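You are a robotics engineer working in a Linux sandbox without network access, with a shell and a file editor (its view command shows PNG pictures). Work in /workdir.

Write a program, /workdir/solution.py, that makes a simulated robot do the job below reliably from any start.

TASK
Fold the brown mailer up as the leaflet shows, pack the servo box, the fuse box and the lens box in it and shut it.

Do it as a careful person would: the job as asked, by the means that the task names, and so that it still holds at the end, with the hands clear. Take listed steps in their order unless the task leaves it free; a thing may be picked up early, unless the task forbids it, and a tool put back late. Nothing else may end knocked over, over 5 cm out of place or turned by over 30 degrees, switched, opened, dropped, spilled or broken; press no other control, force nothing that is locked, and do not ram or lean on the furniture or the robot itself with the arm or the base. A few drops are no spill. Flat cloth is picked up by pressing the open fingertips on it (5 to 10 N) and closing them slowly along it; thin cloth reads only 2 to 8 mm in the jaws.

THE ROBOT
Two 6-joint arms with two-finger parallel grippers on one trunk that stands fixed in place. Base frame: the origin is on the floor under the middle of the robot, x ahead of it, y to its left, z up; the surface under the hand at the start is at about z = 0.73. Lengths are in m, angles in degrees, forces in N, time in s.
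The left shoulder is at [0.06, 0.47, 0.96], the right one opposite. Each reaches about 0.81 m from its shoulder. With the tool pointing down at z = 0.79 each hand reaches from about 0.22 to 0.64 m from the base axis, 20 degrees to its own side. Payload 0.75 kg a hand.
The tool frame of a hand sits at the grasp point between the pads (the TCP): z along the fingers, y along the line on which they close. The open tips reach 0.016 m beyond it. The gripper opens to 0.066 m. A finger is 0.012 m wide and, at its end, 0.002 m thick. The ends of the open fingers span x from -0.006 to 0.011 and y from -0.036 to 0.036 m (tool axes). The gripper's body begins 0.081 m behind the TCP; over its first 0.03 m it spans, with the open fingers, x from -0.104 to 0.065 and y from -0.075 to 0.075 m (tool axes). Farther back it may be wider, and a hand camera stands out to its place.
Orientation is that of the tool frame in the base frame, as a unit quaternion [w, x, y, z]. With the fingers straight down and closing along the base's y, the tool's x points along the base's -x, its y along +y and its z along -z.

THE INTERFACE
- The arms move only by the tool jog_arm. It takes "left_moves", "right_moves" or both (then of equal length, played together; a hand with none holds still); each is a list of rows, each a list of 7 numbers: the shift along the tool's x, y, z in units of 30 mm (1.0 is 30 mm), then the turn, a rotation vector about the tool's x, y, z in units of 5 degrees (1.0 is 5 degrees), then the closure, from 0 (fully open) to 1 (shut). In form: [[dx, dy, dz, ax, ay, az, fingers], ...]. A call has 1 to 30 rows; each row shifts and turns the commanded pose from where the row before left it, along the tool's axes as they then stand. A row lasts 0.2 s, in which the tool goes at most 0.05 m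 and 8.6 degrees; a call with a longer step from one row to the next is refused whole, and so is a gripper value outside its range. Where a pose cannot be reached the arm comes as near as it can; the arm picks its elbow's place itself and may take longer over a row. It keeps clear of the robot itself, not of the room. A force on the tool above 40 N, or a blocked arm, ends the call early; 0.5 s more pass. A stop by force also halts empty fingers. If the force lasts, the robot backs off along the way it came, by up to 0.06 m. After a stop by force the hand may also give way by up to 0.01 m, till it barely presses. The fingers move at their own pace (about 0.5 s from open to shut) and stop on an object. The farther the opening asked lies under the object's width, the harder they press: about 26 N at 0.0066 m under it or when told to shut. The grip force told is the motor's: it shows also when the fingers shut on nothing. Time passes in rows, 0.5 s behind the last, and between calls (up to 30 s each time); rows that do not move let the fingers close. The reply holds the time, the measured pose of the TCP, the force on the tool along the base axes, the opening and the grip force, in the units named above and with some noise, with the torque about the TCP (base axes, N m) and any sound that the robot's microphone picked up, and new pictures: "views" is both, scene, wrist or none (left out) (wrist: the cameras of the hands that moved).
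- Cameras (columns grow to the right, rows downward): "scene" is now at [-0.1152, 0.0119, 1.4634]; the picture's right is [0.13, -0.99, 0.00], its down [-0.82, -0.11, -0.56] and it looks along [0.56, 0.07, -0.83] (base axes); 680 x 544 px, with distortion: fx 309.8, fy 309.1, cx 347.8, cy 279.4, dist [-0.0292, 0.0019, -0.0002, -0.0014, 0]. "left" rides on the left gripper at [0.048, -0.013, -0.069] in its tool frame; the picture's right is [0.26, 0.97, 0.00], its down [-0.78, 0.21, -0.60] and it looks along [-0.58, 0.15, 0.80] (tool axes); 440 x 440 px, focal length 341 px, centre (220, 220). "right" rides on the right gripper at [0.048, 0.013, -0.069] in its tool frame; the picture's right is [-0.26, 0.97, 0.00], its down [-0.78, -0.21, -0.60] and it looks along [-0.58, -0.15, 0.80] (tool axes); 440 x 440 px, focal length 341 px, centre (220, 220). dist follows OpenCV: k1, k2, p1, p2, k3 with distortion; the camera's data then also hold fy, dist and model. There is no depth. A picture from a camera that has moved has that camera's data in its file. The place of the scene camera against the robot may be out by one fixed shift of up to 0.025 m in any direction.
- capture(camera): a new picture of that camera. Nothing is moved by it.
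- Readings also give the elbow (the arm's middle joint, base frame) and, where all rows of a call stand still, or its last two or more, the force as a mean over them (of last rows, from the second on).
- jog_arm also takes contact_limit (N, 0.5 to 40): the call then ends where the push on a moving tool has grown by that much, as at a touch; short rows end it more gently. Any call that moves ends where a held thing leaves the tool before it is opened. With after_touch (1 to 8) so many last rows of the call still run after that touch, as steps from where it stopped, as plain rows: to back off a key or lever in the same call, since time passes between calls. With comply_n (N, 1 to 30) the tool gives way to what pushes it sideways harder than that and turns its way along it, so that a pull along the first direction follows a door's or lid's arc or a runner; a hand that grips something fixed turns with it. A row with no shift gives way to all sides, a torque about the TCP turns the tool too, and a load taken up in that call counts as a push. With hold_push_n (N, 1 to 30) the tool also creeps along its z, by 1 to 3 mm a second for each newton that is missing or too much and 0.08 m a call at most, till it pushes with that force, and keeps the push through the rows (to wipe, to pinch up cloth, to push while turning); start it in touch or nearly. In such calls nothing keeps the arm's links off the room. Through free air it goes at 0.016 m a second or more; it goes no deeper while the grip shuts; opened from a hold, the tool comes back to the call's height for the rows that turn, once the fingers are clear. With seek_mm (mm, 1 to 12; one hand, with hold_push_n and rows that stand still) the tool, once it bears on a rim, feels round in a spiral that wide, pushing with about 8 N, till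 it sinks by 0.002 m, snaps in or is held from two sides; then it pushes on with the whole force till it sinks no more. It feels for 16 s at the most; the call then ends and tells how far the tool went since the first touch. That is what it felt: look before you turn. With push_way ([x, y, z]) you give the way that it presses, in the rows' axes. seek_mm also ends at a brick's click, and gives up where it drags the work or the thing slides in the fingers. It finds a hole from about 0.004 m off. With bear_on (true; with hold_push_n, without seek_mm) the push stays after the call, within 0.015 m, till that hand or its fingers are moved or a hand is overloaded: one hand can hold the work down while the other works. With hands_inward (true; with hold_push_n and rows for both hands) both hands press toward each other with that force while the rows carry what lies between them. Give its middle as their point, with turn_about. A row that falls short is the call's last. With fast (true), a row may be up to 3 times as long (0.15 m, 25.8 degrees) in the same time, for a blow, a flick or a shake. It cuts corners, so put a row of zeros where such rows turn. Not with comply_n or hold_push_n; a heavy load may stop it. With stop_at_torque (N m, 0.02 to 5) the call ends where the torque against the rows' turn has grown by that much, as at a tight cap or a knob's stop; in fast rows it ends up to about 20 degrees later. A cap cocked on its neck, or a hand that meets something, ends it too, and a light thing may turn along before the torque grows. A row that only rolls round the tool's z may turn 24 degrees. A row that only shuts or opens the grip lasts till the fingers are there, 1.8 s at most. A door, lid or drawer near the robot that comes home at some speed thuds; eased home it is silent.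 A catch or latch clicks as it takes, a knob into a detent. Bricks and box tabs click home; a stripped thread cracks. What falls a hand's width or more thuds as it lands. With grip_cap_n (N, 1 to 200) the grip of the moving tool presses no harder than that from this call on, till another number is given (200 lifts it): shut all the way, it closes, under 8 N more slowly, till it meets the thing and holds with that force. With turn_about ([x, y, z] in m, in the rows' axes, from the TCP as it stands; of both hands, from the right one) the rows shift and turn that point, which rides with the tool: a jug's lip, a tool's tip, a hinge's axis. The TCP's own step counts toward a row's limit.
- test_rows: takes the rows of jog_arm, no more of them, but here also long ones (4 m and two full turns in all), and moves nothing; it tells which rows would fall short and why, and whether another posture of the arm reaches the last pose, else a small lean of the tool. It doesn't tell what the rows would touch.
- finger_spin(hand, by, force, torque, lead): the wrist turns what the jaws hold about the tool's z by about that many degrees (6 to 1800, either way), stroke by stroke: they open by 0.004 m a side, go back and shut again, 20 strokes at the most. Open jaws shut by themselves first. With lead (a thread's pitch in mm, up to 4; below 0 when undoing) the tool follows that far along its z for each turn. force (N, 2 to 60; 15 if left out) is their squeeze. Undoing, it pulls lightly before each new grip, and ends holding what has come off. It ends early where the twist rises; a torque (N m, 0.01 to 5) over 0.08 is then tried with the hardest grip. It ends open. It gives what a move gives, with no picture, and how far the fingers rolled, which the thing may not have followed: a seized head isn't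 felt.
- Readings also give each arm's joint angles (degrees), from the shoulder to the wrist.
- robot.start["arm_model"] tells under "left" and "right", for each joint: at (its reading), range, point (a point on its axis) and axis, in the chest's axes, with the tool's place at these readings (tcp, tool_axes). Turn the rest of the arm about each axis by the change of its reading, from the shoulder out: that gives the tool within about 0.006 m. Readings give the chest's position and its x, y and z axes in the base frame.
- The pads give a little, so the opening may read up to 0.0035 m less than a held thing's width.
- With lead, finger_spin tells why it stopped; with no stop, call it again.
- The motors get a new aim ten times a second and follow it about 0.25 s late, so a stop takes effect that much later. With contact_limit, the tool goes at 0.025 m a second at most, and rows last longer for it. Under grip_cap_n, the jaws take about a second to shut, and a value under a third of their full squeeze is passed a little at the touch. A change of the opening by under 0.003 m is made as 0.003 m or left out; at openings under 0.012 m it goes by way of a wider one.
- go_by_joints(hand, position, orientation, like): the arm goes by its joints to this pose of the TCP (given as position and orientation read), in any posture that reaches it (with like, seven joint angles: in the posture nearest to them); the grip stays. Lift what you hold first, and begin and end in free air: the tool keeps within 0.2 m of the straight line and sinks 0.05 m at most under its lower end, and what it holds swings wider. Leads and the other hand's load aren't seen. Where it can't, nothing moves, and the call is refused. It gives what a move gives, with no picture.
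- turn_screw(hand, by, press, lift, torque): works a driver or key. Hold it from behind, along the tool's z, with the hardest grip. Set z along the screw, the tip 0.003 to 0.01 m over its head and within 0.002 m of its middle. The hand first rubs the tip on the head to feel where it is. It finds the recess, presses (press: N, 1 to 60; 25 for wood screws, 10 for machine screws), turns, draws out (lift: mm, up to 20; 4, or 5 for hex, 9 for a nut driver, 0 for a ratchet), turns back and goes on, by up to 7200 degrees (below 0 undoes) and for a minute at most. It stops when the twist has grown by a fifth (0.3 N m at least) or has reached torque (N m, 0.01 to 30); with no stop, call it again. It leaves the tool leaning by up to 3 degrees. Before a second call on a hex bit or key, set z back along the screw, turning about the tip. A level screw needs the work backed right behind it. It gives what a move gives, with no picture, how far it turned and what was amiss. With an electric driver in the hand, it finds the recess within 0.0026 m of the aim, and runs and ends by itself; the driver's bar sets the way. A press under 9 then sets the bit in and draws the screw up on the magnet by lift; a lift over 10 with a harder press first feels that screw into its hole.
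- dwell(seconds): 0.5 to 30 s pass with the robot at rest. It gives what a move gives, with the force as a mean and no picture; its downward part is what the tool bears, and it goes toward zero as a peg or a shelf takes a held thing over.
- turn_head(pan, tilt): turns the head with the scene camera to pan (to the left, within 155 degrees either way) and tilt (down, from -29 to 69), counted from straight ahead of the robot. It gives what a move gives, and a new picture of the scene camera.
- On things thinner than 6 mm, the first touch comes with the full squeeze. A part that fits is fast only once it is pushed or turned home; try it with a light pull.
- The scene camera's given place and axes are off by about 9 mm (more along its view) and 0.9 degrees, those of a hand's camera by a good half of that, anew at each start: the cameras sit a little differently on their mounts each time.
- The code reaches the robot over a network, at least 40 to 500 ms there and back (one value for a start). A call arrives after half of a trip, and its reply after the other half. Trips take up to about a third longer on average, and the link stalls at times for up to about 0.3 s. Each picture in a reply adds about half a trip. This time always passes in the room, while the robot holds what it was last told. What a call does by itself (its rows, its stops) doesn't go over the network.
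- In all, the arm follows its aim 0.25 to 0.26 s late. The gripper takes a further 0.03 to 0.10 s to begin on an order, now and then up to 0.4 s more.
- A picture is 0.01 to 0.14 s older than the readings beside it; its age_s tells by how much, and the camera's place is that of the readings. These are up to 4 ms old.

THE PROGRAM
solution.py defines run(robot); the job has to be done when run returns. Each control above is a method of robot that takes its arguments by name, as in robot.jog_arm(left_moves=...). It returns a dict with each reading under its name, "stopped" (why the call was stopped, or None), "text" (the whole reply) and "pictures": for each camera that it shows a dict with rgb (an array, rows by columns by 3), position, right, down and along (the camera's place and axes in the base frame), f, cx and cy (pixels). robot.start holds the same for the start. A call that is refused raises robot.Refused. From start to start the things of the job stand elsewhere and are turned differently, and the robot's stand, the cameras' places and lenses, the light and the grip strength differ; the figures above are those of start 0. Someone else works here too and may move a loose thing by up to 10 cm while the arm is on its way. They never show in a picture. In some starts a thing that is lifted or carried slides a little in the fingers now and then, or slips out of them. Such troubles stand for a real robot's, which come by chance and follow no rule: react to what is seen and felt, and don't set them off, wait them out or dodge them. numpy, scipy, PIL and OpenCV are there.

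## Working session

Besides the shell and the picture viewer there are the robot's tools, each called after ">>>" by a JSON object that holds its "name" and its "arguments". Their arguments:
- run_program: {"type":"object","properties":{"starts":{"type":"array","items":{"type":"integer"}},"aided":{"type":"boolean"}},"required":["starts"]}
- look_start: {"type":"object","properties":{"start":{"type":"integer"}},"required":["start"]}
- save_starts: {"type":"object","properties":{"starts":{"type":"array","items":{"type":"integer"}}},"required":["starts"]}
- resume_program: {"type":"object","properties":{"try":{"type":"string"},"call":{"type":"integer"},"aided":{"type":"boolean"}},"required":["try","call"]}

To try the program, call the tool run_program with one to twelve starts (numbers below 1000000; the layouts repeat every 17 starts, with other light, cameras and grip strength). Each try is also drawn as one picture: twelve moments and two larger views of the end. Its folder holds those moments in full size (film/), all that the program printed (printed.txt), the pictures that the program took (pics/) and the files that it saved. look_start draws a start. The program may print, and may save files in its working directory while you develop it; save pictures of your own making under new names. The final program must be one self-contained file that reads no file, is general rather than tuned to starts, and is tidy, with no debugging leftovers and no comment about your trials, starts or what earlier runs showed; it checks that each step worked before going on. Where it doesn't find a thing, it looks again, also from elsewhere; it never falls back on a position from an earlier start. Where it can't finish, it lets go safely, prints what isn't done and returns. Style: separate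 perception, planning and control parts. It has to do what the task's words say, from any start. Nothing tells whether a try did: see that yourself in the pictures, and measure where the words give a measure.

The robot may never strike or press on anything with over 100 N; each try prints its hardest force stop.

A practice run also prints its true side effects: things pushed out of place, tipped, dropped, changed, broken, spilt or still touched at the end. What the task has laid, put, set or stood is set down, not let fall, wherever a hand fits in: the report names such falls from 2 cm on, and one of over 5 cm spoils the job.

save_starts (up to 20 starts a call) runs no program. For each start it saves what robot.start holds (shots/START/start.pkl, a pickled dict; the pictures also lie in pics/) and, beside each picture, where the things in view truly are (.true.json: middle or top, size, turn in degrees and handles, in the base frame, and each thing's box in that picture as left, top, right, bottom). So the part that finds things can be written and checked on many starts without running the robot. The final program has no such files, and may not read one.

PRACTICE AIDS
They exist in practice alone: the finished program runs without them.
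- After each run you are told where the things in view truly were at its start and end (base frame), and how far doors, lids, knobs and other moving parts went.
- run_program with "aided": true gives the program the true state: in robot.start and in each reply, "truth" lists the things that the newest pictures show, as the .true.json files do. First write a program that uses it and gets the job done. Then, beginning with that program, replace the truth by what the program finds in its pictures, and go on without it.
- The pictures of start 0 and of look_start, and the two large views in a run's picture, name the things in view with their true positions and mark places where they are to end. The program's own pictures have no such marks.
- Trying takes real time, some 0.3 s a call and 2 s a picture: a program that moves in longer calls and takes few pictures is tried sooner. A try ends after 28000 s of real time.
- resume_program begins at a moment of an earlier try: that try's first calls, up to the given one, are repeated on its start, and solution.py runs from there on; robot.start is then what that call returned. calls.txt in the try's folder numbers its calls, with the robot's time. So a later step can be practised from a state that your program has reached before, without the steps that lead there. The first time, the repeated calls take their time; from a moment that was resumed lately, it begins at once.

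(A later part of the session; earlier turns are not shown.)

```bash
cd /workdir; cat src/m_skills.py src/k_control.py
```

```text
FREE_GRIP = {"grip_cap_n": 200}
TOWING_PUSH = 11


class Skills:
    """Looking, travelling and holding: what all steps of the job are made of."""

    def __init__(self, robot):
        self.rig = Rig(robot)
        self.belief = self.rig.belief
        self.bay, self.boxes, self.last_views = None, {}, {}
        self.former = {}  # the angles that folds had before the latest work on them

    def view(self, camera):
        self.last_views[camera] = self.rig.view(camera)
        return self.last_views[camera]

    def look(self, *hands, slip=0.7 * MM):
        """Updates the belief from the scene camera and some hands' cameras; the mailer may have moved by `slip`."""
        self.belief.unsettle(slip, 0.7)
        outcome = updated(self.belief, [self.view(camera) for camera in ("scene", *hands)], self.former)
        self.belief.adopt(outcome.belief)
        return outcome

    def measure(self, hand, hinges, slip=3 * MM):
        """Looks at some hinges from where they are best seen, till their angles are known."""
        joints = {h: read_joints(self.rig.reply, h) for h in SIDE}
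        view, looks = self.last_views[hand].imagined(joints, {h: self.rig.opening(h) for h in SIDE}), 0
        for pose in best_vantages(self.belief, self.obstacles(hand), view, hinges)[:8]:
            with contextlib.suppress(NoWay):
                self.travel(hand, pose, hold=2)
                missed, looks = self.look(hand, slip=slip).missed, looks + 1
                unknown = [name for name in hinges if not self.belief.knows(name) or (name in missed and looks == 1)]
                if not unknown:
                    self.former = {}
                    return
                if looks == 4:
                    break
                self.belief.expect(unknown[0], self.belief.fold(unknown[0]), 30)
        raise Failure(f"the {hinges[0]} part is not to be seen")

    def obstacles(self, hand, belief=None, without=None, load=(), other_at_home=False):
        other = OTHER[hand]
        pose = home(other) if other_at_home else self.rig.pose(other)
        clouds = [box_cloud(box) for box in self.boxes.values() if box.name != without]
        clouds.append(arm_cloud(other, upright_joints(other, pose.position, pose.axes), pose.grip))
        return Obstacles(hand, (belief or self.belief).frames(), self.bay, np.vstack(clouds), load)

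    def both_obstacles(self, **options):
        """The obstacles for each hand while the other is at home."""
        return {hand: self.obstacles(hand, other_at_home=True, **options) for hand in SIDE}

    def travel(self, hand, goal, **options):
        if self.rig.pressing(hand):
            self.retire(hand)
        route = plan_route(self.obstacles(hand), self.rig.goal(hand), goal, waypoints(self.belief, hand))
        self.rig.go(hand, *route, **options)

    def approach(self, hand, plan, back=0.06):
        """Travels to just before the pose that plan() gives, looks again from there, and moves in."""
        for _ in range(3):
            pose = off_table(plan())
            self.travel(hand, above(pose, back), hold=2, **FREE_GRIP)
            self.look(hand)
            if np.linalg.norm(off_table(plan()).position - pose.position) < 0.012:
                pose = off_table(plan())
                self.rig.go(hand, above(pose, back), pose)
                return
        raise Failure("the mailer does not stay in its place")

    def retire(self, hand, back=0.06):
        """Lifts a hand off what it bears on or holds."""
        self.rig.exert(hand, 0)
        if self.rig.grips(hand):
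            self.rig.grip(hand, grip_for(self.rig.opening(hand) / MM + 20), **FREE_GRIP)
        pose = self.rig.goal(hand)
        self.rig.go(hand, shifted(pose, 8 * MM * Z), above(pose, back))

    def go_home(self, hand):
        if np.linalg.norm(self.rig.goal(hand).position - home(hand).position) > 0.03:
            self.travel(hand, home(hand), **FREE_GRIP)

    def let_go(self):
        """Frees both hands from wherever a step has left them, and takes them home."""
        for hand in sorted(SIDE, key=self.rig.pressing):
            self.rig.exert(hand, 0)
            with contextlib.suppress(Failure):
                if self.rig.tip(hand)[2] < TABLE + 0.2:
                    self.rig.grip(hand, grip_for(self.rig.opening(hand) / MM + 10), **FREE_GRIP)
                    self.rig.shift(hand, 0.012 * Z, hold=1)
                    self.rig.back_out(hand, 0.06, step=0.012)
            with contextlib.suppress(Failure):
                self.travel(hand, home(hand), **FREE_GRIP)
            self.rig.jump(hand, home(hand))

    def ensure(self, aim, done, act, tries=3):
        """Acts till an aim is seen to be reached; after a mishap the hands let go and all is looked at anew."""
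        for _ in range(tries):
            if done():
                return
            try:
                act()
            except Failure as failure:
                print(f"While trying to {aim}: {failure}.")
                self.let_go()
                self.look(slip=0.01)
        if not done():
            raise Failure(f"could not {aim}")

    @contextlib.contextmanager
    def folding(self, outcomes):
        """Work on hinges: afterwards they are expected at the given (angle, spread), or after a mishap anywhere."""
        before = {name: self.belief.fold(name) for name in outcomes}
        self.former = {name: angle for name, angle in before.items() if abs(outcomes[name][0] - angle) > 12}
        try:
            yield
        except Failure:
            for name, (angle, spread) in outcomes.items():
                self.belief.expect(name, (angle + before[name]) / 2, max(spread, abs(angle - before[name]) / 3))
            raise
        for name, (angle, spread) in outcomes.items():
            self.belief.expect(name, angle, spread)

    def bear_on(self, hand, plan, force, finger=0, back=0.06):
        """Sets fingertips on the place that plan() gives and keeps pressing there."""
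        if not self.rig.pressing(hand):
            self.approach(hand, lambda: shifted(plan(), 8 * MM * Z), back)
            self.rig.land(hand, plan())
            self.rig.press(hand, force, finger)

    def anchor(self, hand):
        """Holds the blank down with both fingers, rocking the hand till they bear alike."""
        rig = self.rig
        if not rig.pressing(hand):
            self.bear_on(hand, lambda: anchor_pose(self.belief, hand), 20)
            self.belief.doubt(hand + " inner", 4)
            for _ in range(4):
                pose = rig.goal(hand)
                axis = unit(np.cross(pose.axes[:, 1], Z))
                torque = rig.torque(hand) @ axis
                if abs(torque) < 0.22:
                    break
                rig.go(hand, swung(pose, pose.position + pose.axes @ TIP, axis, np.clip(0.8 * torque, -0.6, 0.6)), hold=2)

    def tow(self, place):
        """Slides the mailer toward a place under a fingertip of each hand."""
        rig = self.rig
        holds, place = tow_plan(self.belief, self.both_obstacles, place)
        for hand in SIDE:
            self.go_home(hand)
        for hand, hold in holds.items():
            self.bear_on(hand, lambda: towing_pose(self.belief, hand, hold), TOWING_PUSH)
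        start, offsets = self.belief.x[POSE].copy(), {hand: np.zeros(3) for hand in SIDE}
        held = {hand: rig.goal(hand)._replace(position=rig.pose(hand).position) for hand in SIDE}
        self.belief.x[POSE] = place
        self.belief.loosen(POSE, (5 * MM, 5 * MM, 0.04))
        for leg in np.split(np.linspace(start, place, 11)[1:], (4, 7, 9)):
            paths = {hand: [towed(held[hand], start, step) for step in leg] for hand in SIDE}
            for hand, path in paths.items():
                rig.exert(hand, TOWING_PUSH * (0.33 * unit(path[-1].position - rig.pose(hand).position) - Z))
            rig.move({hand: [shifted(pose, offsets[hand]) for pose in paths[hand]] for hand in SIDE}, step=0.008)
            for hand, path in paths.items():
                offsets[hand] += 0.8 * (path[-1].position - rig.pose(hand).position) * (1, 1, 0)
        for hand in SIDE:
            rig.exert(hand, -TOWING_PUSH * Z)
        rig.move({hand: [shifted(rig.goal(hand), rig.lag(hand))] for hand in SIDE})
        for hand in SIDE:
            self.retire(hand)
        self.look(*SIDE)

    def bend(self, hand, hinge, top, pose, panel, force, seconds):
        """Pushes a hinge over to an angle, holds it there till the crease has set, and eases off."""
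        def normal(angle):
            return inner_normal(self.belief, panel, {hinge: angle})

        def short_of(angle):
            return shifted(pose(angle), -0.012 * normal(angle))

        self.approach(hand, lambda: short_of(self.belief.fold(hinge)))
        start = self.belief.fold(hinge)
        for part in np.array_split(np.linspace(start, top, 2 + int((top - start) / 6)), 2):
            self.rig.exert(hand, force * normal(part[-1]))
            self.rig.go(hand, *map(pose, part), step=0.012, step_angle=3)
        self.rig.wait(seconds)
        self.rig.exert(hand, 0)
        end = max(start, 0.55 * top - 15)
        self.rig.go(hand, *map(pose, np.linspace(top, end, 6)), short_of(end), step=0.015)
        self.retire(hand)


class Boxes(Skills):
    """Finding and moving the small boxes."""

    def standing_height(self, place):
        frames, point = self.belief.frames(), vec(*place[:2], TABLE + CARD)[None]
        return CARD if min(panel_gap(frames, name, point) for name in PANELS) < 2 * MM else 0.0

    def sight_box(self, hand, name, near):
        """Updates a box's place from a hand's camera; tells whether the box is near that place."""
        box = fit_box(self.belief, self.view(hand), name, near, self.standing_height(near))
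        if box and box.place[1] < self.bay.left + 0.08:
            self.boxes[name] = box
            return True
        return False

    def inspect(self, name, near):
        """Looks closely at a place where a box may be."""
        target = vec(*near[:2], TABLE + BOX_HEIGHT)
        hands = sorted(SIDE, key=lambda hand: np.linalg.norm(target - SHOULDER[hand]))
        for hand, spin in itertools.product(hands[:1 + (abs(near[1]) < 0.1)], (0, 150)):
            pose = vantage_near(self.obstacles(hand), target, 0.2, 0, -20 * (spin > 0) + 20 * (spin == 0), spin, 0.025)
            if pose is not None:
                with contextlib.suppress(NoWay):
                    self.travel(hand, pose, hold=2)
                    if self.sight_box(hand, name, target):
                        return True
        return False

    def search_views(self):
        """Views of the bay: the scene camera's with the arms out of its way, then the hands' from above."""
        for hand in SIDE:
            self.go_home(hand)
        yield self.view("scene")
        middle = (self.bay.left + self.bay.right) / 2
        for hand, x, y in itertools.product(SIDE, (0.27, 0.46), (0.22, 0.05)):
            pose = vantage_near(self.obstacles(hand), vec(x, middle + SIDE[hand] * y, TABLE), 0.32, 0, 10, 90)
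            if pose is not None:
                self.go_home(OTHER[hand])
                self.travel(hand, pose, hold=2)
                yield self.view(hand)

    def find_box(self, name):
        last, tried = self.boxes.pop(name, None), []
        centre = last.place[:2] if last else vec(0.38, (self.bay.left + self.bay.right) / 2)
        for view in self.search_views():
            spots = spot_boxes(self.belief, view, name, self.bay)
            for spot in sorted(spots, key=lambda spot: np.linalg.norm(spot - centre) + (spot[1] > self.bay.left)):
                taken = [box.place[:2] for box in self.boxes.values()]
                if all(np.linalg.norm(spot - other) > 0.015 for other in tried + taken):
                    if self.inspect(name, spot):
                        return
                    tried.append(spot)
        raise Failure(f"the {name} box is not to be seen")

    def box(self, name):
        if name not in self.boxes:
            self.find_box(name)
        return self.boxes[name]

    def check_boxes(self, names):
        """Finds those of some boxes again that the scene camera does not show where they were."""
        view = self.view("scene")
        for name in names:
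            box = self.boxes.get(name)
            spots = spot_boxes(self.belief, view, name, self.bay)
            if box is None or not (any(np.linalg.norm(spot - box.place[:2]) < 0.015 for spot in spots)
                                   or self.inspect(name, box.place)):
                self.find_box(name)

    def grasps(self, name):
        """The grasps for a box; for one at the bay's border they may reach over it."""
        box = self.box(name)
        grasps = rated_grasps(box, self.both_obstacles(without=name))
        if not grasps:
            self.bay.clearings.append(box.place)
        return grasps or rated_grasps(box, self.both_obstacles(without=name))

    def holds(self, hand, width):
        return width - 4.5 * MM < self.rig.opening(hand) < width + 2 * MM

    def pick(self, name, grasp):
        """Grips a box, if it is still where the grasp was planned; tells whether it does."""
        rig, hand, planned = self.rig, grasp.hand, self.boxes[name]
        self.go_home(OTHER[hand])
        self.travel(hand, shifted(grasp_pose(planned, grasp), HOVER * Z), hold=2, **FREE_GRIP)
        if not self.sight_box(hand, name, planned.place):
            self.find_box(name)
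            return False
        turned = wrap(self.boxes[name].yaw - planned.yaw, 180)
        box = self.boxes[name] = self.boxes[name]._replace(yaw=planned.yaw + turned)
        if abs(turned) > 8 or np.linalg.norm(box.place - planned.place) > 8 * MM:
            return False
        pose = grasp_pose(box, grasp)
        rig.go(hand, shifted(pose, 0.025 * Z), hold=1)
        rig.land(hand, pose, step=0.006, hold=1)
        if rig.lag(hand)[2] < 4 * MM:
            rig.grip(hand, 1.0, hold=4, grip_cap_n=15)
            if self.holds(hand, grasp_width(box, grasp)):
                return True
            rig.grip(hand, pose.grip, **FREE_GRIP)
        rig.shift(hand, HOVER * Z)
        return False

    def transfer(self, name, grasp, target, inside=False):
        """Carries a box, low over the table, to a target and sees where it has come to stand."""
        if not self.pick(name, grasp):
            return
        rig, hand, box = self.rig, grasp.hand, self.boxes[name]
        held = grasp_pose(box, grasp)
        obstacles = self.obstacles(hand, without=name, load=(box_cloud(box) - held.position) @ held.axes)
        over, down = (pose._replace(grip=1.0) for pose in (way_in(target, grasp, inside), grasp_pose(target, grasp)))
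        stops = [shifted(held, 0.025 * Z)._replace(grip=1.0), over]
        beside = shifted(down, self.belief.point(-20, SIDE[hand] * 160, 28) - target.place)
        if inside and obstacles.room_at(beside) > CLEARANCE:
            stops.insert(1, beside)
        try:
            route = [pose for a, b in zip(stops, stops[1:])
                     for pose in plan_route(obstacles, a, b, waypoints(self.belief, hand))]
            rig.arms[hand].carrying = True
            rig.go(hand, stops[0], step=0.012)
            rig.go(hand, *route, hold=2)
            if not self.holds(hand, grasp_width(box, grasp)):
                raise Failure(f"the {name} box has slipped out")
            down = shifted(down, -rig.lag(hand) * (1, 1, 0))
            rig.go(hand, shifted(down, 6 * MM * Z), step=0.015)
            rig.go(hand, down, step=0.003, hold=1)
        except Failure:
            del self.boxes[name]
            raise
        finally:
            rig.arms[hand].carrying = False
        self.boxes[name] = target
        rig.grip(hand, grasp_pose(target, grasp, 5).grip, **FREE_GRIP)
        rig.go(hand, shifted(way_in(target, grasp, inside), 0 * Z if inside else 0.04 * Z), step=0.02, hold=2)
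        if not (self.sight_box(hand, name, target.place) or self.inspect(name, target.place)):
            self.find_box(name)

    def park(self, names, zones, later=None):
        """Moves one of some boxes out of some zones, if it may be to where it is no hindrance later and easy to pack."""
        packing = supposed(self.belief, work_places(self.bay)[1], OPEN_BOX) if later else self.belief
        for name in names:
            plan = parking_plan(self.box(name), self.grasps(name), self.bay, self.both_obstacles(without=name), zones, later,
                                slot(packing, name), self.both_obstacles(belief=packing, without=name))
            if plan:
                return self.transfer(name, *plan)
        raise NoWay(f"no free place for the {' or '.join(names)} box")

    def make_room(self, needed, later):
        """Clears the outlines `needed` of boxes, and as far as there is room also those needed `later`."""
        def standing_in(zones):
            return [name for name in BOX_SIZE if zones.gap(self.box(name)) < 2 * MM]

        needed, later = Zones(needed), Zones(later)
        self.check_boxes(BOX_SIZE)
        self.ensure("move the boxes out of the way", lambda: not standing_in(needed),
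                    lambda: self.park(standing_in(needed), needed, later), tries=8)

# ----------------------------------------------------------------------------
# Control
# ----------------------------------------------------------------------------

SAG_PER_METRE = np.radians([0, 2.65, 1.3, 5.5, 5.5, 0])
UNLOADED_PLAY = np.radians([0.3, 0.22, 0.29, 0.22, 0.13, 0.34])
JOINT_STIFFNESS = vec(55, 265, 227, 37, 37, 10)


def blend(a, b, share):
    swing = from_rotvec(share * to_rotvec(a.axes.T @ b.axes))
    return Pose(a.position + share * (b.position - a.position), a.axes @ swing, b.grip)


def steps_between(a, b, step, step_angle):
    angle = np.degrees(np.linalg.norm(to_rotvec(a.axes.T @ b.axes)))
    return max(1, int(np.ceil(max(np.linalg.norm(b.position - a.position) / step, angle / step_angle) - 1e-6)))


def subdivide(paths, step, step_angle):
    """The paths of one or two hands, cut together into short steps; their first poses are left out."""
    length = max(len(path) for path in paths.values())
    paths = {hand: path + path[-1:] * (length - len(path)) for hand, path in paths.items()}
    fine = {hand: [] for hand in paths}
    for k in range(1, length):
        count = max(steps_between(path[k - 1], path[k], step, step_angle) for path in paths.values())
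        for hand, path in paths.items():
            fine[hand] += [blend(path[k - 1], path[k], (i + 1) / count) for i in range(count)]
    return fine


def jog_row(a, b):
    shift = a.axes.T @ (b.position - a.position) / 0.03
    swing = np.degrees(to_rotvec(a.axes.T @ b.axes)) / 5
    return [float(value) for value in (*shift, *swing, b.grip)]


class Arm:
    """What an arm was last told: the true pose wanted, and the command that makes up for its errors.

    `push` is the force that the hand is to exert at `pusher`, a point in the tool's frame.
    """

    def __init__(self, hand, goal, command, joints):
        self.hand, self.goal, self.command, self.joints = hand, goal, command, joints
        self.slack, self.push, self.pusher = np.zeros(6), np.zeros(3), TIP
        self.carrying = False

    def command_for(self, pose, belief):
        zeros, foot = belief.x[ZEROS[self.hand]], belief.x[FOOT[self.hand]]
        true = inverse_kinematics(self.hand, pose.position - foot, pose.axes, self.joints + zeros)
        if true is None:
            raise Failure(f"the {self.hand} arm cannot reach {np.round(pose.position, 3)}")
        tool, axes, pivots, directions = chain(self.hand, true)
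        sag = SAG_PER_METRE * (directions * np.cross(tool - 0.12 * axes[:, 2] - pivots, -Z)).sum(1)
        torques = (directions * np.cross(tool + axes @ self.pusher - pivots, self.push)).sum(1)
        joints = true - zeros + torques / JOINT_STIFFNESS
        play = UNLOADED_PLAY + 0.42 * np.abs(sag)
        self.slack = np.clip(self.slack + 6 * (joints - self.joints), -play, play)
        self.joints, self.goal = joints, pose
        return Pose(*chain(self.hand, joints + self.slack - sag)[:2], pose.grip)


class Rig:
    """Moves the hands in true coordinates, with the calibration held in the belief."""

    def __init__(self, robot):
        self.robot, self.reply, self.belief, self.arms = robot, robot.start, Belief(), {}
        self.clicks = 0
        for hand in SIDE:
            self.resync(hand, 0.0)

    def call(self, name, **arguments):
        try:
            reply = getattr(self.robot, name)(**arguments)
        except self.robot.Refused as refusal:
            raise Failure(f"{name} was refused ({refusal})") from refusal
        self.clicks += str(reply.get("heard")).count("click")
        self.reply = {**self.reply, "pictures": {}, "heard": None, **reply}
        return self.reply

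    def resync(self, hand, grip, command=None):
        """Takes the arm's command to be its measured pose, as it is after a stop."""
        command = command or Pose(*read_pose(self.reply, hand), grip)
        self.arms[hand] = Arm(hand, self.pose(hand, grip), command, read_joints(self.reply, hand))

    def pose(self, hand, grip=None):
        tool = self.belief.arm(hand, read_joints(self.reply, hand))[:2]
        return Pose(*tool, self.arms[hand].goal.grip if grip is None else grip)

    def goal(self, hand):
        return self.arms[hand].goal

    def opening(self, hand):
        return self.reply[hand + "_gripper_width"]

    def grips(self, hand):
        return self.goal(hand).grip == 1 and self.opening(hand) > MM

    def tip(self, hand, finger=0):
        position, axes, _ = self.pose(hand)
        return position + axes @ (TIP + Y * finger * self.opening(hand) / 2)

    def torque(self, hand):
        return vec(*self.reply[hand + "_wrist_torque"])

    def lag(self, hand):
        return self.pose(hand).position - self.goal(hand).position

    def jump(self, hand, pose):
        """Goes by the joints to a pose in free air; the command is then known exactly."""
        self.command_by_joints(hand, pose)
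        self.resync(hand, self.goal(hand).grip, self.arms[hand].command)

    def command_by_joints(self, hand, pose):
        x, y, z, w = Rotation.from_matrix(pose.axes).as_quat()
        self.call("go_by_joints", hand=hand, position=[float(c) for c in pose.position],
                  orientation=[float(c) for c in (w, x, y, z)])
        self.arms[hand].command = pose._replace(grip=self.arms[hand].command.grip)

    def move(self, paths, step=0.03, step_angle=6.5, hold=0, **options):
        """Moves one or both hands along straight lines through poses."""
        wanted = subdivide({h: [self.goal(h)] + list(path) for h, path in paths.items()}, step, step_angle)
        commands = {h: [self.arms[h].command_for(p, self.belief) for p in path]
                    for h, path in wanted.items()}
        self.follow({h: path + path[-1:] * hold for h, path in commands.items()}, options)

    def follow(self, commands, options):
        while any(commands.values()):
            commands = subdivide({h: [self.arms[h].command] + path for h, path in commands.items()}, 0.048, 8.4)
            played = self.play({h: path[:30] for h, path in commands.items()}, options)
            commands = {h: path[played:] for h, path in commands.items()}

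    def play(self, commands, options):
        """Sends one call's worth of commands and tells how many of them were carried out."""
        rows = {h + "_moves": [jog_row(a, b) for a, b in zip([self.arms[h].command] + path, path)]
                for h, path in commands.items()}
        reply = self.call("jog_arm", **rows, **options)
        stop = reply["stopped"] or ("out of reach" if "out of reach" in reply["text"] else "")
        row = re.search(r"stopped in row (\d+)", reply["text"])
        played = int(row.group(1)) if row else max(len(path) for path in commands.values())
        for hand, path in commands.items():
            self.arms[hand].command = path[played - 1]
        if "left the tool" in stop and not any(self.arms[hand].carrying for hand in commands):
            self.take_up_again(commands)
        elif stop:
            for hand in SIDE:
                self.resync(hand, self.arms[hand].command.grip)
            raise Failure(f"a move was cut short ({stop})")
        return played

    def take_up_again(self, moving):
        """Restores the commands that a harmless stop has reset to where the hands then were."""
        wanted = {hand: arm.command for hand, arm in self.arms.items()}
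        for hand, arm in self.arms.items():
            arm.command = Pose(*read_pose(self.reply, hand), wanted[hand].grip)
            if hand not in moving:
                self.follow({hand: [wanted[hand]]}, {})
        for hand in moving:
            self.command_by_joints(hand, wanted[hand])

    def go(self, hand, *poses, **options):
        self.move({hand: poses}, **options)

    def shift(self, hand, by, **options):
        self.go(hand, shifted(self.goal(hand), by), **options)

    def grip(self, hand, grip, hold=2, **options):
        self.go(hand, self.goal(hand)._replace(grip=grip), hold=hold, **options)

    def land(self, hand, pose, step=0.004, **options):
        """Goes slowly to a nearby pose, making up for how far the hand now is beside its goal."""
        self.go(hand, shifted(pose, -self.lag(hand) * (1, 1, 0)), step=step, **options)

    def back_out(self, hand, distance, **options):
        self.shift(hand, -distance * self.goal(hand).axes[:, 2], **options)

    def exert(self, hand, force, finger=0, at=TIP):
        """Sets the force that a point of a finger is to exert in the moves that follow."""
        self.arms[hand].push = np.zeros(3) + force
        self.arms[hand].pusher = at + Y * finger * self.opening(hand) / 2

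    def press(self, hand, force, finger=0):
        """Makes a hand push down with a force where it stands; 0 lets go."""
        start = self.arms[hand].push
        for share in (0.4, 1.0) if force else (1.0,):
            self.exert(hand, start + share * (-Z * force - start), finger)
            self.go(hand, self.goal(hand))

    def pressing(self, hand):
        return self.arms[hand].push.any()

    def wait(self, seconds):
        for waited in range(0, seconds, 30):
            self.call("dwell", seconds=min(30, seconds - waited))

    def view(self, camera):
        return View(camera, self.call("capture", camera=camera))
```

```bash
cd /workdir; cat src/g_poses.py; cat src/b_model.py
```

```text
def pushing_pose(belief, hinge, angle, spot, axes, grip=1.0, finger=0, panel=None, folds=None):
    """The pose whose fingers hold a hinge at an angle by bearing on a panel's outer face.

    The fingertip is near `spot` (flat u, v in mm); where the finger's flank would meet the panel first,
    the hand stands back by that much.
    """
    panel = panel or hinge
    rotation, shift = belief.frames({**(folds or {}), hinge: angle})[panel]
    pose = at_tip(rotation @ vec(*spot, 0) * MM + shift, axes, grip, finger)
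    flat = (finger_cloud(pose, finger) - shift) @ rotation
    intrusion = flat[beside_panel(panel, flat) < 1.5 * MM, 2].max(initial=0)
    return pose._replace(position=pose.position - intrusion * rotation[:, 2])


def inner_normal(belief, panel, folds):
    return belief.frames(folds)[panel][0][:, 2]


def anchor_pose(belief, hand):
    """Both open fingers on a flat side wall, which keeps the blank from sliding and from turning."""
    u = np.clip(284 - belief.point(0, SIDE[hand] * 180, 0)[0] / MM, 0, 38)
    return at_tip(belief.point(u, SIDE[hand] * 153, 5), belief.axes @ attitude(hand, 32, 0, -90), grip_for(min(66, 104 - 2 * u)))


TowHold = namedtuple("TowHold", "panel u v angles")


def towing_pose(belief, hand, hold):
    """The fingertips together on a flat panel; the hand's attitude does not follow the mailer's."""
    return at_tip(belief.point(hold.u, SIDE[hand] * hold.v, 5), attitude(hand, *hold.angles), 0.94)


def towed(pose, start, end):
    """Where a hand goes when the spot under its fingertips goes with the mailer from one place to another."""
    spot = (pose.position + pose.axes @ TIP - vec(*start[:2], 0)) * (1, 1, 0)
    return shifted(pose, vec(*(end - start)[:2], 0) + turn(Z, end[2] - start[2]) @ spot - spot)


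Nip = namedtuple("Nip", "panel spot finger tilt roll gap push squeeze")
NIP_LEVEL = -2.7  # the roll at which one finger stands on the card and the other on the table


def nip_for(hand, part):
    """How a hand creases up a flat panel; `finger` is the one that stands on the card."""
    s = SIDE[hand]
    return {"inner": Nip(hand + " inner", (0, 216 * s), -s, 0, 42, 5, 15, 6),
            "wing": Nip(hand + " wing", (184, 132.4 * s), -s, -28, 33, 8, 15, 6),
            "front": Nip("front", (-115.7, -35 * s), s, -25, 40, 3.5, 19, 12)}[part]


def nip_axes(outward, nip, roll):
    closing = -nip.finger * outward
    upright = np.array([np.cross(closing, -Z), closing, -Z]).T
    return rot(np.cross(outward, Z), roll) @ rot(closing, nip.tilt) @ upright


def tilt_rise(nip):
    """How much higher the middle of a tilted fingertip is than its lower corner."""
    return 5.75 * MM * abs(np.sin(np.radians(nip.tilt)))


def nip_pose(belief, nip, roll, opening=FULL_OPENING):
    """One finger stands on the card behind a hinge, the other at the panel's edge; a roll lifts that edge."""
    outward = belief.axes @ PANELS[nip.panel].outward
    foot = belief.point(*nip.spot, 3.3) - (FULL_OPENING - nip.gap * MM) * outward
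    rise = tilt_rise(nip) + 2.5 * MM * np.sin(np.radians(roll))
    return at_tip(foot + Z * rise, nip_axes(outward, nip, roll), grip_for(opening / MM), nip.finger)


def curl_pose(belief, nip, start, angle):
    """The outer finger of the nip, turning the front wall over from the angle `start`."""
    inward = belief.axes @ X
    roll, tilt, under = (np.interp(angle, (55, 90), ends)
                         for ends in ((0, -12), (nip.tilt, -18), (59 * np.sin(np.radians(start)) - 4, 21)))
    downward, nip = rot(belief.axes @ Y, max(angle, 84 + roll)) @ inward, nip._replace(tilt=tilt)
    point = belief.point(*nip.spot, 0, "front", {"front": angle}) + under * MM * downward
    grip = np.interp(angle, (min(start, 70), 80), (0, 0.5))
    return at_tip(point + Z * tilt_rise(nip), nip_axes(-inward, nip, roll), grip, -nip.finger)


def scoop_pose(belief, hand, v):
    """The hand leaning over, its lower finger on the table, to slide under a wing."""
    s = SIDE[hand]
    return at_tip(belief.point(184, s * v, 4.5), belief.axes @ attitude(hand, 52), 0.0, s)


def wing_hold_pose(belief, hand, back, grip=1.0):
    """The hand holding a wing while the back wall, and the lid with it, stand at an angle."""
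    s, wing, along = SIDE[hand], hand + " wing", scoop_pose(belief, hand, 0).axes[:, 2]
    closing = -unit(np.cross(along, belief.axes @ rot(-Y, back) @ X))
    folds = {"back": back, wing: np.degrees(np.arctan(np.tan(np.radians(36)) * np.cos(np.radians(back))))}
    axes = np.array([np.cross(closing, along), closing, along]).T
    pose = at_tip(belief.point(184, s * 110, 1.5, wing, folds), axes, grip, s)
    hinge = belief.point(184, s * 82, 1.5, wing, folds), belief.frames(folds)[wing][0] @ PANELS[wing].axis
    return swung(pose, *hinge, np.interp(back, (50, 100), (0, -12)))


def back_push_pose(belief, hand, angle):
    axes = belief.axes @ attitude(hand, np.interp(angle, (95, 135), (45, 20)))
    return pushing_pose(belief, "back", angle, (235, SIDE[hand] * 55), axes, panel="tuck")


def ear_push_pose(belief, hand, wall, angle):
    """Shut fingers turning an ear in; that first draws its wall upright, and then pushes it back out."""
    share, dragged = angle / 150, np.interp(angle, (0, 40, 90, 150), (belief.fold(wall), 90, 90, 68))
    if wall == "front":
        u, angles = -77, (45 - 5 * share, 3 + 10 * share, -25)
    else:
        u, angles = 85, (53 - 10 * share, -1 - 32 * share, 40)
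    axes = belief.axes @ attitude(hand, *angles)
    return pushing_pose(belief, f"{hand} {wall} ear", angle, (u, SIDE[hand] * 128), axes, folds={wall: dragged})


UPRIGHT = 88  # the angle of front and back wall at which a side wall rolls freely over their ears


def front_hold_pose(belief, hand, grip):
    """The jaws astride the upright front wall."""
    point = belief.point(-100, SIDE[hand] * 42, 1.5, "front", {"front": UPRIGHT})
    return at_tip(point, belief.axes @ attitude(hand, 25, 1, -90), grip)


def ear_hold_pose(belief, hand, back, grip=1.0):
    """The jaws astride a back ear while the back wall stands at an angle."""
    point = belief.point(86, SIDE[hand] * 127, 1.5, hand + " back ear", {"back": back, hand + " back ear": 90})
    return at_tip(point, belief.axes @ attitude(hand, 0, -30, 180), grip)


WALL_KEYS = (  # outer, top and inner fold; the finger's reach past the inner hinge; lean, pitch, spin; opening; u; push
    (0, 0, 20, 52, 44, 0, 90, 40, 0, 0),
    (0, 3, 36, 49, 44, 0, 90, 40, 0, 1),
    (0, 3, 36, 24, 44, 0, 90, 40, 0, 1),
    (16, 8, 36, 23, 48, 0, 90, 40, 0, 2),
    (45, 8, 40, 27, 34, -8, 125, 37, 4, 2),
    (90, 8, 42, 32, 16, -22, 175, 34, 8, 2),
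    (68, 2, 30, 6, 18, -22, 175, 34, 8, 0),
    (90, 6, 34, 6, 14, -24, 180, 34, 8, 3),
    (91, 40, 40, 6, 8, -24, 180, 34, 8, 9),
    (91, 68, 40, 7, 3, -24, 180, 34, 8, 7),
    (91, 88, 42, 9, 0, -24, 180, 34, 8, 4),
    (90, 94, 48, 27, 0, -24, 180, 38, 8, 2),
    (90, 96, 60, 52, 0, -24, 180, 38, 8, 1))
WALL_UPRIGHT, WALL_ROLLED = 7, len(WALL_KEYS) - 1


def wall_hinges(hand):
    return [f"{hand} {part}" for part in ("outer", "top", "inner")]


def wall_pose(belief, hand, keys):
    """The finger that lifts a side wall and rolls it over its ears, and the force that it needs."""
    *angles, reach, lean, pitch, spin, opening, u, push = keys
    folds, inner, s = dict(zip(wall_hinges(hand), angles)), hand + " inner", SIDE[hand]
    axes = belief.axes @ attitude(hand, lean, pitch, spin)
    pose = pushing_pose(belief, inner, folds[inner], (u, s * (159 + reach)), axes, grip_for(opening), s, folds=folds)
    return off_table(pose, 3 * MM), push * inner_normal(belief, inner, folds)


def over_wall_pose(belief, hand, u, v, z, opening):
    return at_tip(belief.point(u, SIDE[hand] * v, z), belief.axes @ attitude(hand, 0, -24, 180), grip_for(opening))


def wall_pinch_pose(belief, hand, opening):
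    """The jaws round a rolled side wall at this opening, the outer finger at the outer wall."""
    return over_wall_pose(belief, hand, 8, 94.5 - opening / 2, 12, opening)


def inside_hold_pose(belief, hand, box):
    """Shut fingers on a packed box, which holds the mailer down."""
    spot = box.place + belief.axes @ vec(*{"left": (-6, -10), "right": (8, 8)}[hand], 0) * MM
    return at_tip(spot + Z * (BOX_HEIGHT + 2 * MM), belief.axes @ attitude(hand, 0, -29, 180))


def wall_hold_pose(belief, hand):
    """One finger on top of a side wall, the hand leaning out of the lid's way."""
    s = SIDE[hand]
    return at_tip(belief.point(0, s * 89.5, 62.3), belief.axes @ attitude(hand, 55), 0.55, -s)


def tuck_hold_pose(belief, hand, angle, grip=1.0):
    point = belief.point(256, SIDE[hand] * 58, 1.5, "tuck", {"tuck": angle})
    return at_tip(point, belief.axes @ attitude(hand, 72, -angle, -90), grip)


def wing_pose(belief, hand, angle):
    """One finger behind the lid, the other folding a wing toward it."""
    s, opening = SIDE[hand], np.interp(angle, (0, 100, 120, 140, 160, 175), (52, 48, 41, 30, 19, 9))
    axes = belief.axes @ attitude(hand, 70, 0, -90)
    return pushing_pose(belief, hand + " wing", angle, (172, s * 120), axes, grip_for(opening), s)


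def crease_pose(belief, hand, lid, tuck):
    """The fingers on the root of the tuck, drawing the lid forward."""
    share = np.clip((lid + tuck - 60) / 116, 0, 1)
    axes = belief.axes @ attitude(hand, 35 - 28 * share, -5 - 44 * share)
    return pushing_pose(belief, "tuck", tuck, (238.5, -SIDE[hand] * 30), axes, 0.94, folds={"lid": lid})


def straddle_pose(belief, hand, lid, tuck, reach=31):
    """One finger on the tuck and one on the lid, astride their crease."""
    s, opening = SIDE[hand], 2 * reach * np.cos(np.radians(tuck / 2)) + 3.3
    axes = belief.axes @ attitude(hand, 12, 90 - lid - tuck / 2, 90)
    return pushing_pose(belief, "tuck", tuck, (225.5 + reach, -s * 30), axes, grip_for(opening), -s, folds={"lid": lid})


def lid_press_pose(belief, hand, lid, opening=52, pitch=-12):
    s, axes = SIDE[hand], belief.axes @ attitude(hand, 12, pitch, 90)
    return pushing_pose(belief, "lid", lid, (194.5, -s * 30), axes, grip_for(opening), s)

# ----------------------------------------------------------------------------
# The mailer: a tree of rigid panels. Its frame stands on the table under the
# middle of the floor, with u toward the lid, v to the left and z up.
# ----------------------------------------------------------------------------

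CARD = 3 * MM


class Panel:
    """One panel as it lies in the flat blank; a positive fold lifts it off the table."""

    def __init__(self, parent, hinge, outward, outline):
        self.parent = parent
        self.hinge = vec(hinge[0] * MM, hinge[1] * MM, CARD / 2)
        self.outward = vec(*outward, 0)
        self.axis = np.cross(self.outward, Z)
        self.outline = np.array([(u * MM, v * MM, CARD / 2) for u, v in outline])


def mirrored(half):
    return half + [(u, -v) for u, v in reversed(half)]


def make_panels():
    panels = {
        "floor": Panel(None, (0, 0), (1, 0), mirrored([(-56.5, 93), (56.5, 93)])),
        "front": Panel("floor", (-56.5, 0), (-1, 0),
                       mirrored([(-106, 4), (-110, 9.5), (-115.7, 11.5), (-115.7, 89.7), (-56.5, 89.7)])),
        "back": Panel("floor", (56.5, 0), (1, 0), mirrored([(56.5, 89.7), (115.8, 89.7)])),
        "lid": Panel("back", (115.8, 0), (1, 0), mirrored([(115.8, 82), (225.5, 82)])),
        "tuck": Panel("lid", (225.5, 0), (1, 0),
                      mirrored([(225.5, 78), (260.3, 78), (269, 74.7), (275.3, 68.7), (279.3, 60)])),
    }
    ear = [(60.4, 89.7), (60.4, 137), (64.5, 141.5), (98.6, 141.5), (112.3, 116.6), (114.6, 89.7)]
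    wing = [(118.8, 82), (121.7, 95), (128.3, 104.8), (137.6, 114), (147.9, 122), (165.5, 132.4),
            (202.4, 132.4), (220.3, 82)]
    inner = [(-54, 159), (-51.3, 216), (-41, 216), (-39, 219), (-20, 219), (-18, 216)]
    inner += [(-u, v) for u, v in reversed(inner)]
    for side, s in SIDE.items():
        for name, parent, v, outline in (
                ("front ear", "front", 89.7, [(-u, v) for u, v in ear]),
                ("back ear", "back", 89.7, ear),
                ("wing", "lid", 82, wing),
                ("outer", "floor", 93, [(-58, 93), (-58, 152.3), (58, 152.3), (58, 93)]),
                ("top", side + " outer", 152.3, [(-54.3, 152.3), (-54, 159), (54, 159), (54.3, 152.3)]),
                ("inner", side + " top", 159, inner)):
            panels[f"{side} {name}"] = Panel(parent, (0, s * v), (0, s), [(a, s * b) for a, b in outline])
    return panels


PANELS = make_panels()
HINGES = list(PANELS)[1:]


def lineage(name):
    """The hinges between the floor and this panel."""
    return [] if name == "floor" else lineage(PANELS[name].parent) + [name]


def panel_frames(origin, axes, folds):
    """For each panel the rotation and shift that take its flat coordinates to the base frame."""
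    frames = {"floor": (axes, origin)}
    for name in HINGES:
        panel = PANELS[name]
        rotation, shift = frames[panel.parent]
        folded = rotation @ turn(panel.axis, folds[name])
        frames[name] = folded, shift + (rotation - folded) @ panel.hinge
    return frames


def inside_outline(outline, points):
    """Which points lie within a polygon (first two coordinates)."""
    a, b = outline[:, None, :2], np.roll(outline, -1, 0)[:, None, :2]
    u, v = points[..., 0], points[..., 1]
    crosses = (a[..., 1] > v) != (b[..., 1] > v)
    along = (v - a[..., 1]) / np.where(crosses, b[..., 1] - a[..., 1], 1)
    return (crosses & (u < a[..., 0] + along * (b[..., 0] - a[..., 0]))).sum(0) % 2 == 1


def edge_pieces(longest=20 * MM, samples=5):
    """Short stretches of the edges of both faces of all panels: their panels and flat sample points."""
    names, points = [], []
    for name, panel in PANELS.items():
        for a, b in zip(panel.outline, np.roll(panel.outline, -1, 0)):
            length = np.linalg.norm(b - a)
            if length > 9 * MM:
                count = int(np.ceil(length / longest))
                for piece in np.linspace(a, b, count * samples + 2)[1:-1].reshape(count, samples, 3):
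                    names += [name, name]
                    points += [piece - Z * CARD / 2, piece + Z * CARD / 2]
    return np.array(names), np.array(points)


EDGE_PANELS, EDGE_POINTS = edge_pieces()


def cross_z(a, b):
    return a[..., 0] * b[..., 1] - a[..., 1] * b[..., 0]


def cast_rays(frames, eye, targets):
    """What rays from an eye through targets meet first on the mailer.

    Gives the range as a share of the target's (infinite for a miss) and the face's normal (zero on a cut rim).
    """
    nearest, normals = np.full(len(targets), np.inf), np.zeros((len(targets), 3))
    for name, (rotation, shift) in frames.items():
        outline = PANELS[name].outline
        start, rays = (eye - shift) @ rotation, (targets - eye) @ rotation + 1e-12
        enter, leave = np.sort((vec(0, CARD)[:, None] - start[2]) / rays[:, 2], 0)
        on_face = (enter > 0) & inside_outline(outline, start + enter[:, None] * rays)
        corners, sides = (outline - start)[:, None], (np.roll(outline, -1, 0) - outline)[:, None]
        across, along = (cross_z(corners, line) / cross_z(rays, sides) for line in (sides, rays))
        on_rim = (along >= 0) & (along <= 1) & (across > np.maximum(enter, 0)) & (across < leave)
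        share = np.where(on_face, enter, np.where(on_rim, across, np.inf).min(0))
        hits = share < nearest
        nearest[hits], normals[hits] = share[hits], np.outer(on_face[hits] * np.sign(start[2]), rotation[:, 2])
    return nearest, normals
```

```bash
cd /workdir; cat dev/S dev/L; cat dev/mk.py; grep -n "STEP raise the front" runs/083_start4/log.txt; W=170 dev/S 083_start4 | tail -30
```

```text
#!/bin/bash
# S run...: summary of runs
for r in "$@"; do d=$(ls -d /workdir/runs/$r* | head -1); echo "--- $(basename $d)"; grep -E '^(==|While|RESULT|Traceback|[A-Za-z]*Error)' $d/log.txt | cut -c1-${W:-170}; done
#!/bin/bash
# L run [from [to [width]]]: log of a run
d=$(ls -d /workdir/runs/$1* | head -1)
awk -v a=${2:-0} -v b=${3:-99999} '/^#/{n=substr($1,2)+0} n>=a && n<=b' $d/log.txt | cut -c1-${4:-200}
#!/usr/bin/env python3
"""mk.py [UPTO [run call]...] [NAME=value...] | final: src (+ hook) -> solution.py"""
import sys,glob,zlib,base64,pickle,py_compile
src=''.join(open(f).read() for f in sorted(glob.glob('/workdir/src/[a-y]_*.py')))
if sys.argv[1:2]==['final']:
    open('/workdir/solution.py','w').write(src); py_compile.compile('/workdir/solution.py',doraise=True); sys.exit()
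opts=[a for a in sys.argv[1:] if '=' in a]; args=[a for a in sys.argv[1:] if '=' not in a]
states={}; upto=int(args[0]) if args else 99
for run,n in zip(args[1::2],args[2::2]):
    d=sorted(glob.glob('/workdir/runs/'+run+'*'))[0]; raw=open(f'{d}/state_{n}.pkl','rb').read(); s=pickle.loads(raw)
    t=s.get('time') or next(e for e in pickle.load(open(d+'/log.pkl','rb')) if e['n']==int(n))['reply']['time']
    states[float(t)]=base64.b64encode(zlib.compress(raw)).decode(); print('resume',d.split('/')[-1],'call',s['calls'],'t',t)
open('/workdir/solution.py','w').write(src+f'\nSTATES={states!r}\nUPTO={upto}\n'+open('/workdir/dev/hook.py').read()+'\n'.join(opts)+'\n')
py_compile.compile('/workdir/solution.py',doraise=True)
182:== 210 t=439 STEP raise the front wall M269,1,0 b=80 lw=3 ri=17
--- 083_start4
== 0 t=0 STEP find the mailer and calibrate the arms M306,60,1 
== 3 t=4 calibrate the arms M306,60,1 
== 42 t=75 STEP lay the blank out within reach M306,60,1 
== 42 t=75 tow the blank M306,60,1 
== 104 t=187 STEP lift the edges of the side walls M279,1,0 
== 104 t=187 fold the right inner part M279,1,0 
== 127 t=235 fold the left inner part M279,4,0 ri=23
== 151 t=288 STEP raise the back wall M278,1,-1 li=21 ri=23
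== 151 t=288 fold the back part M278,1,-1 li=21 ri=23
== 151 t=288 fold the left wing part M278,1,-1 li=21 ri=23
== 198 t=381 fold the back part M268,1,0 b=38 lw=3 li=21 ri=17
== 210 t=439 STEP raise the front wall M269,1,0 b=80 lw=3 ri=17
== 215 t=458 move the boxes out of the way M269,0,0 b=80 ri=18
== 227 t=482 fold the front part M269,0,0 b=80 ri=18
== 227 t=482 tow the mailer M269,0,0 b=80 ri=18
== 283 t=571 fold the front part M375,-1,0 f=19 b=76 ri=19
== 305 t=612 fold the front part M375,-1,0 f=57 b=76 ri=19
RESULT STOPPED in raise the front wall: fold the front part t=612 cpu=83 M375,-1,0 f=57 b=76 ri=19
```

```bash
cd /workdir; dev/L 083_start4 262 330 165
```

```text
#262 nip/approach/travel l:-90,-9,86 e-1,0,-0 F-3,7,1 w66.0/0 | M374,0,0 b=76 ri=18
#264 LOOK lift/nip/approach left 1.4s dP4.6,-0.7,0.2 ri=15~1(18)! 
#265 lift/nip/approach l:-88,-33,12 e-2,2,-0 F-3,7,3 w66.0/0 | M374,0,0 b=76 ri=18
#266 lift/nip/land l:-87,-36,4 e-2,0,0 F-4,6,4 w66.0/0 | M374,0,0 b=76 ri=18
#267 lift/nip/press l:-87,-36,4 e-2,1,-0 F4,-5,9 w65.8/0 | M374,0,0 b=76 ri=18
#268 lift/nip/press l:-87,-35,4 e-2,1,-0 F4,-9,16 w66.0/0 | M374,0,0 b=76 ri=18
#269 lift/nip l:-86,-33,4 e-3,2,-0 F6,-12,11 w60.8/3 | M374,0,0 b=76 ri=18
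#270 lift/nip/grip l:-87,-31,4 e-4,4,-0 F4,-9,14 w58.0/5 | M374,0,0 b=76 ri=18
   near l:l=-0 l:t=-1
#271 lift/nip l:-73,-31,16 e3,4,-10 F-2,1,17 w38.2/0 | M374,0,0 f=4 b=76 ri=18
#272 lift/nip l:-65,-26,6 e6,8,-6 F8,-10,3 w7.0/0 | M374,0,0 f=4 b=76 ri=18
#273 lift/nip l:-90,-33,4 e-4,2,-0 F4,-6,-0 w66.0/0 | M375,-1,0 f=5 b=76 ri=18
#274 lift/nip/press l:-90,-32,4 e-4,3,-0 F1,-1,13 w66.0/0 | M375,-1,0 f=5 b=76 ri=18
#275 lift/nip/press l:-90,-30,3 e-4,4,-1 F1,-2,21 w66.0/0 | M375,-1,0 f=5 b=76 ri=18
#276 lift/nip/grip l:-87,-28,3 e-0,7,-1 F4,-2,23 w57.6/7 | M375,-1,0 f=5 b=76 ri=18
   near l:l=-1 l:t=-0
#277 lift/nip l:-78,-28,22 e-3,7,-4 F-10,15,27 w56.8/11 | M375,-1,0 f=45 b=76 ri=18
#278 lift/nip l:-85,-29,14 e-4,6,-1 F3,-2,11 w56.2/4 | M375,-1,0 f=25 b=76 ri=18
#279 lift/nip l:-90,-32,4 e-3,3,-0 F3,-4,1 w65.8/0 | M375,-1,0 f=19 b=76 ri=19
#280 lift/retire l:-88,-8,79 e0,1,0 F3,-8,-3 w66.0/0 | M375,-1,0 f=19 b=76 lw=3 ri=19
#281 lift/measure/travel l:-122,106,145 e-0,1,1 F4,-8,-0 w66.0/0 | M375,-1,0 f=19 b=76 li=21 ri=19
#283 LOOK lift/measure left 4.1s dP5.0,1.3,-0.1 ri=15~1(19)! 
== 283 t=571 fold the front part M375,-1,0 f=19 b=76 ri=19
#284 nip/approach/travel l:-89,-10,87 e-0,0,0 F-4,7,2 w66.0/0 | M375,-1,0 f=19 b=76 ri=19
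#286 LOOK lift/nip/approach left 1.0s dP4.9,0.8,-0.2 ri=16~1(19)! 
#287 lift/nip/approach l:-87,-33,12 e-1,2,0 F-3,6,4 w66.0/0 | M375,-1,0 f=19 b=76 ri=19
#288 lift/nip/land l:-86,-36,4 e-1,1,0 F-3,6,3 w66.0/0 | M375,-1,0 f=19 b=76 ri=19
#289 lift/nip/press l:-87,-35,4 e-2,2,-0 F3,-4,9 w65.6/0 | M375,-1,0 f=19 b=76 ri=19
#290 lift/nip/press l:-88,-35,4 e-2,2,-0 F4,-7,16 w66.0/0 | M375,-1,0 f=19 b=76 ri=19
#291 lift/nip l:-86,-33,4 e-3,2,-0 F6,-13,11 w60.8/3 | M375,-1,0 f=19 b=76 ri=19
#292 lift/nip/grip l:-85,-30,4 e-2,5,-0 F4,-7,15 w52.2/6 | M375,-1,0 f=22 b=76 ri=19
   near l:l=-1 l:t=-1
#293 lift/nip l:-76,-29,21 e-3,6,-3 F-11,17,27 w50.4/11 | M375,-1,0 f=64 b=76 ri=19
#294 lift/nip l:-82,-29,13 e-5,5,-1 F3,-2,9 w50.4/6 | M375,-1,0 f=43 b=76 ri=19
#295 lift/nip l:-89,-32,4 e-3,3,-0 F3,-5,0 w66.0/0 | M375,-1,0 f=31 b=76 ri=19
#296 lift/nip/press l:-89,-32,4 e-3,3,-0 F-0,1,15 w66.0/0 | M375,-1,0 f=31 b=76 ri=19
#297 lift/nip/press l:-89,-32,4 e-3,3,-0 F2,-4,17 w66.0/0 | M375,-1,0 f=31 b=76 ri=19
#298 lift/nip/grip l:-82,-29,4 e4,5,-0 F5,-3,18 w47.8/5 | M375,-1,0 f=30 b=76 ri=19
   near l:l=-1 l:t=-0
#299 lift/nip l:-63,-29,11 e9,6,-12 F5,-4,13 w19.6/3 | M375,-1,0 f=106 b=76 ri=19
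   near l:t=2
#300 lift/nip l:-58,-29,6 e5,6,-4 F9,-10,4 w3.2/8 | M375,-1,0 f=102 b=76 ri=19
#301 lift/nip l:-85,-32,4 e1,3,-0 F5,-6,-1 w65.6/0 | M375,-1,0 f=57 b=76 ri=19
#302 lift/retire l:-88,-9,79 e1,1,0 F4,-6,-3 w65.6/0 | M375,-1,0 f=57 b=76 lw=3 ri=19
#303 lift/measure/travel l:-122,105,144 e-0,1,-0 F4,-7,-1 w65.6/0 | M375,-1,0 f=57 b=76 li=21 ri=19
#305 LOOK lift/measure left 3.3s dP4.7,0.3,-0.1 
== 305 t=612 fold the front part M375,-1,0 f=57 b=76 ri=19
RESULT STOPPED in raise the front wall: fold the front part t=612 cpu=83 M375,-1,0 f=57 b=76 ri=19
```

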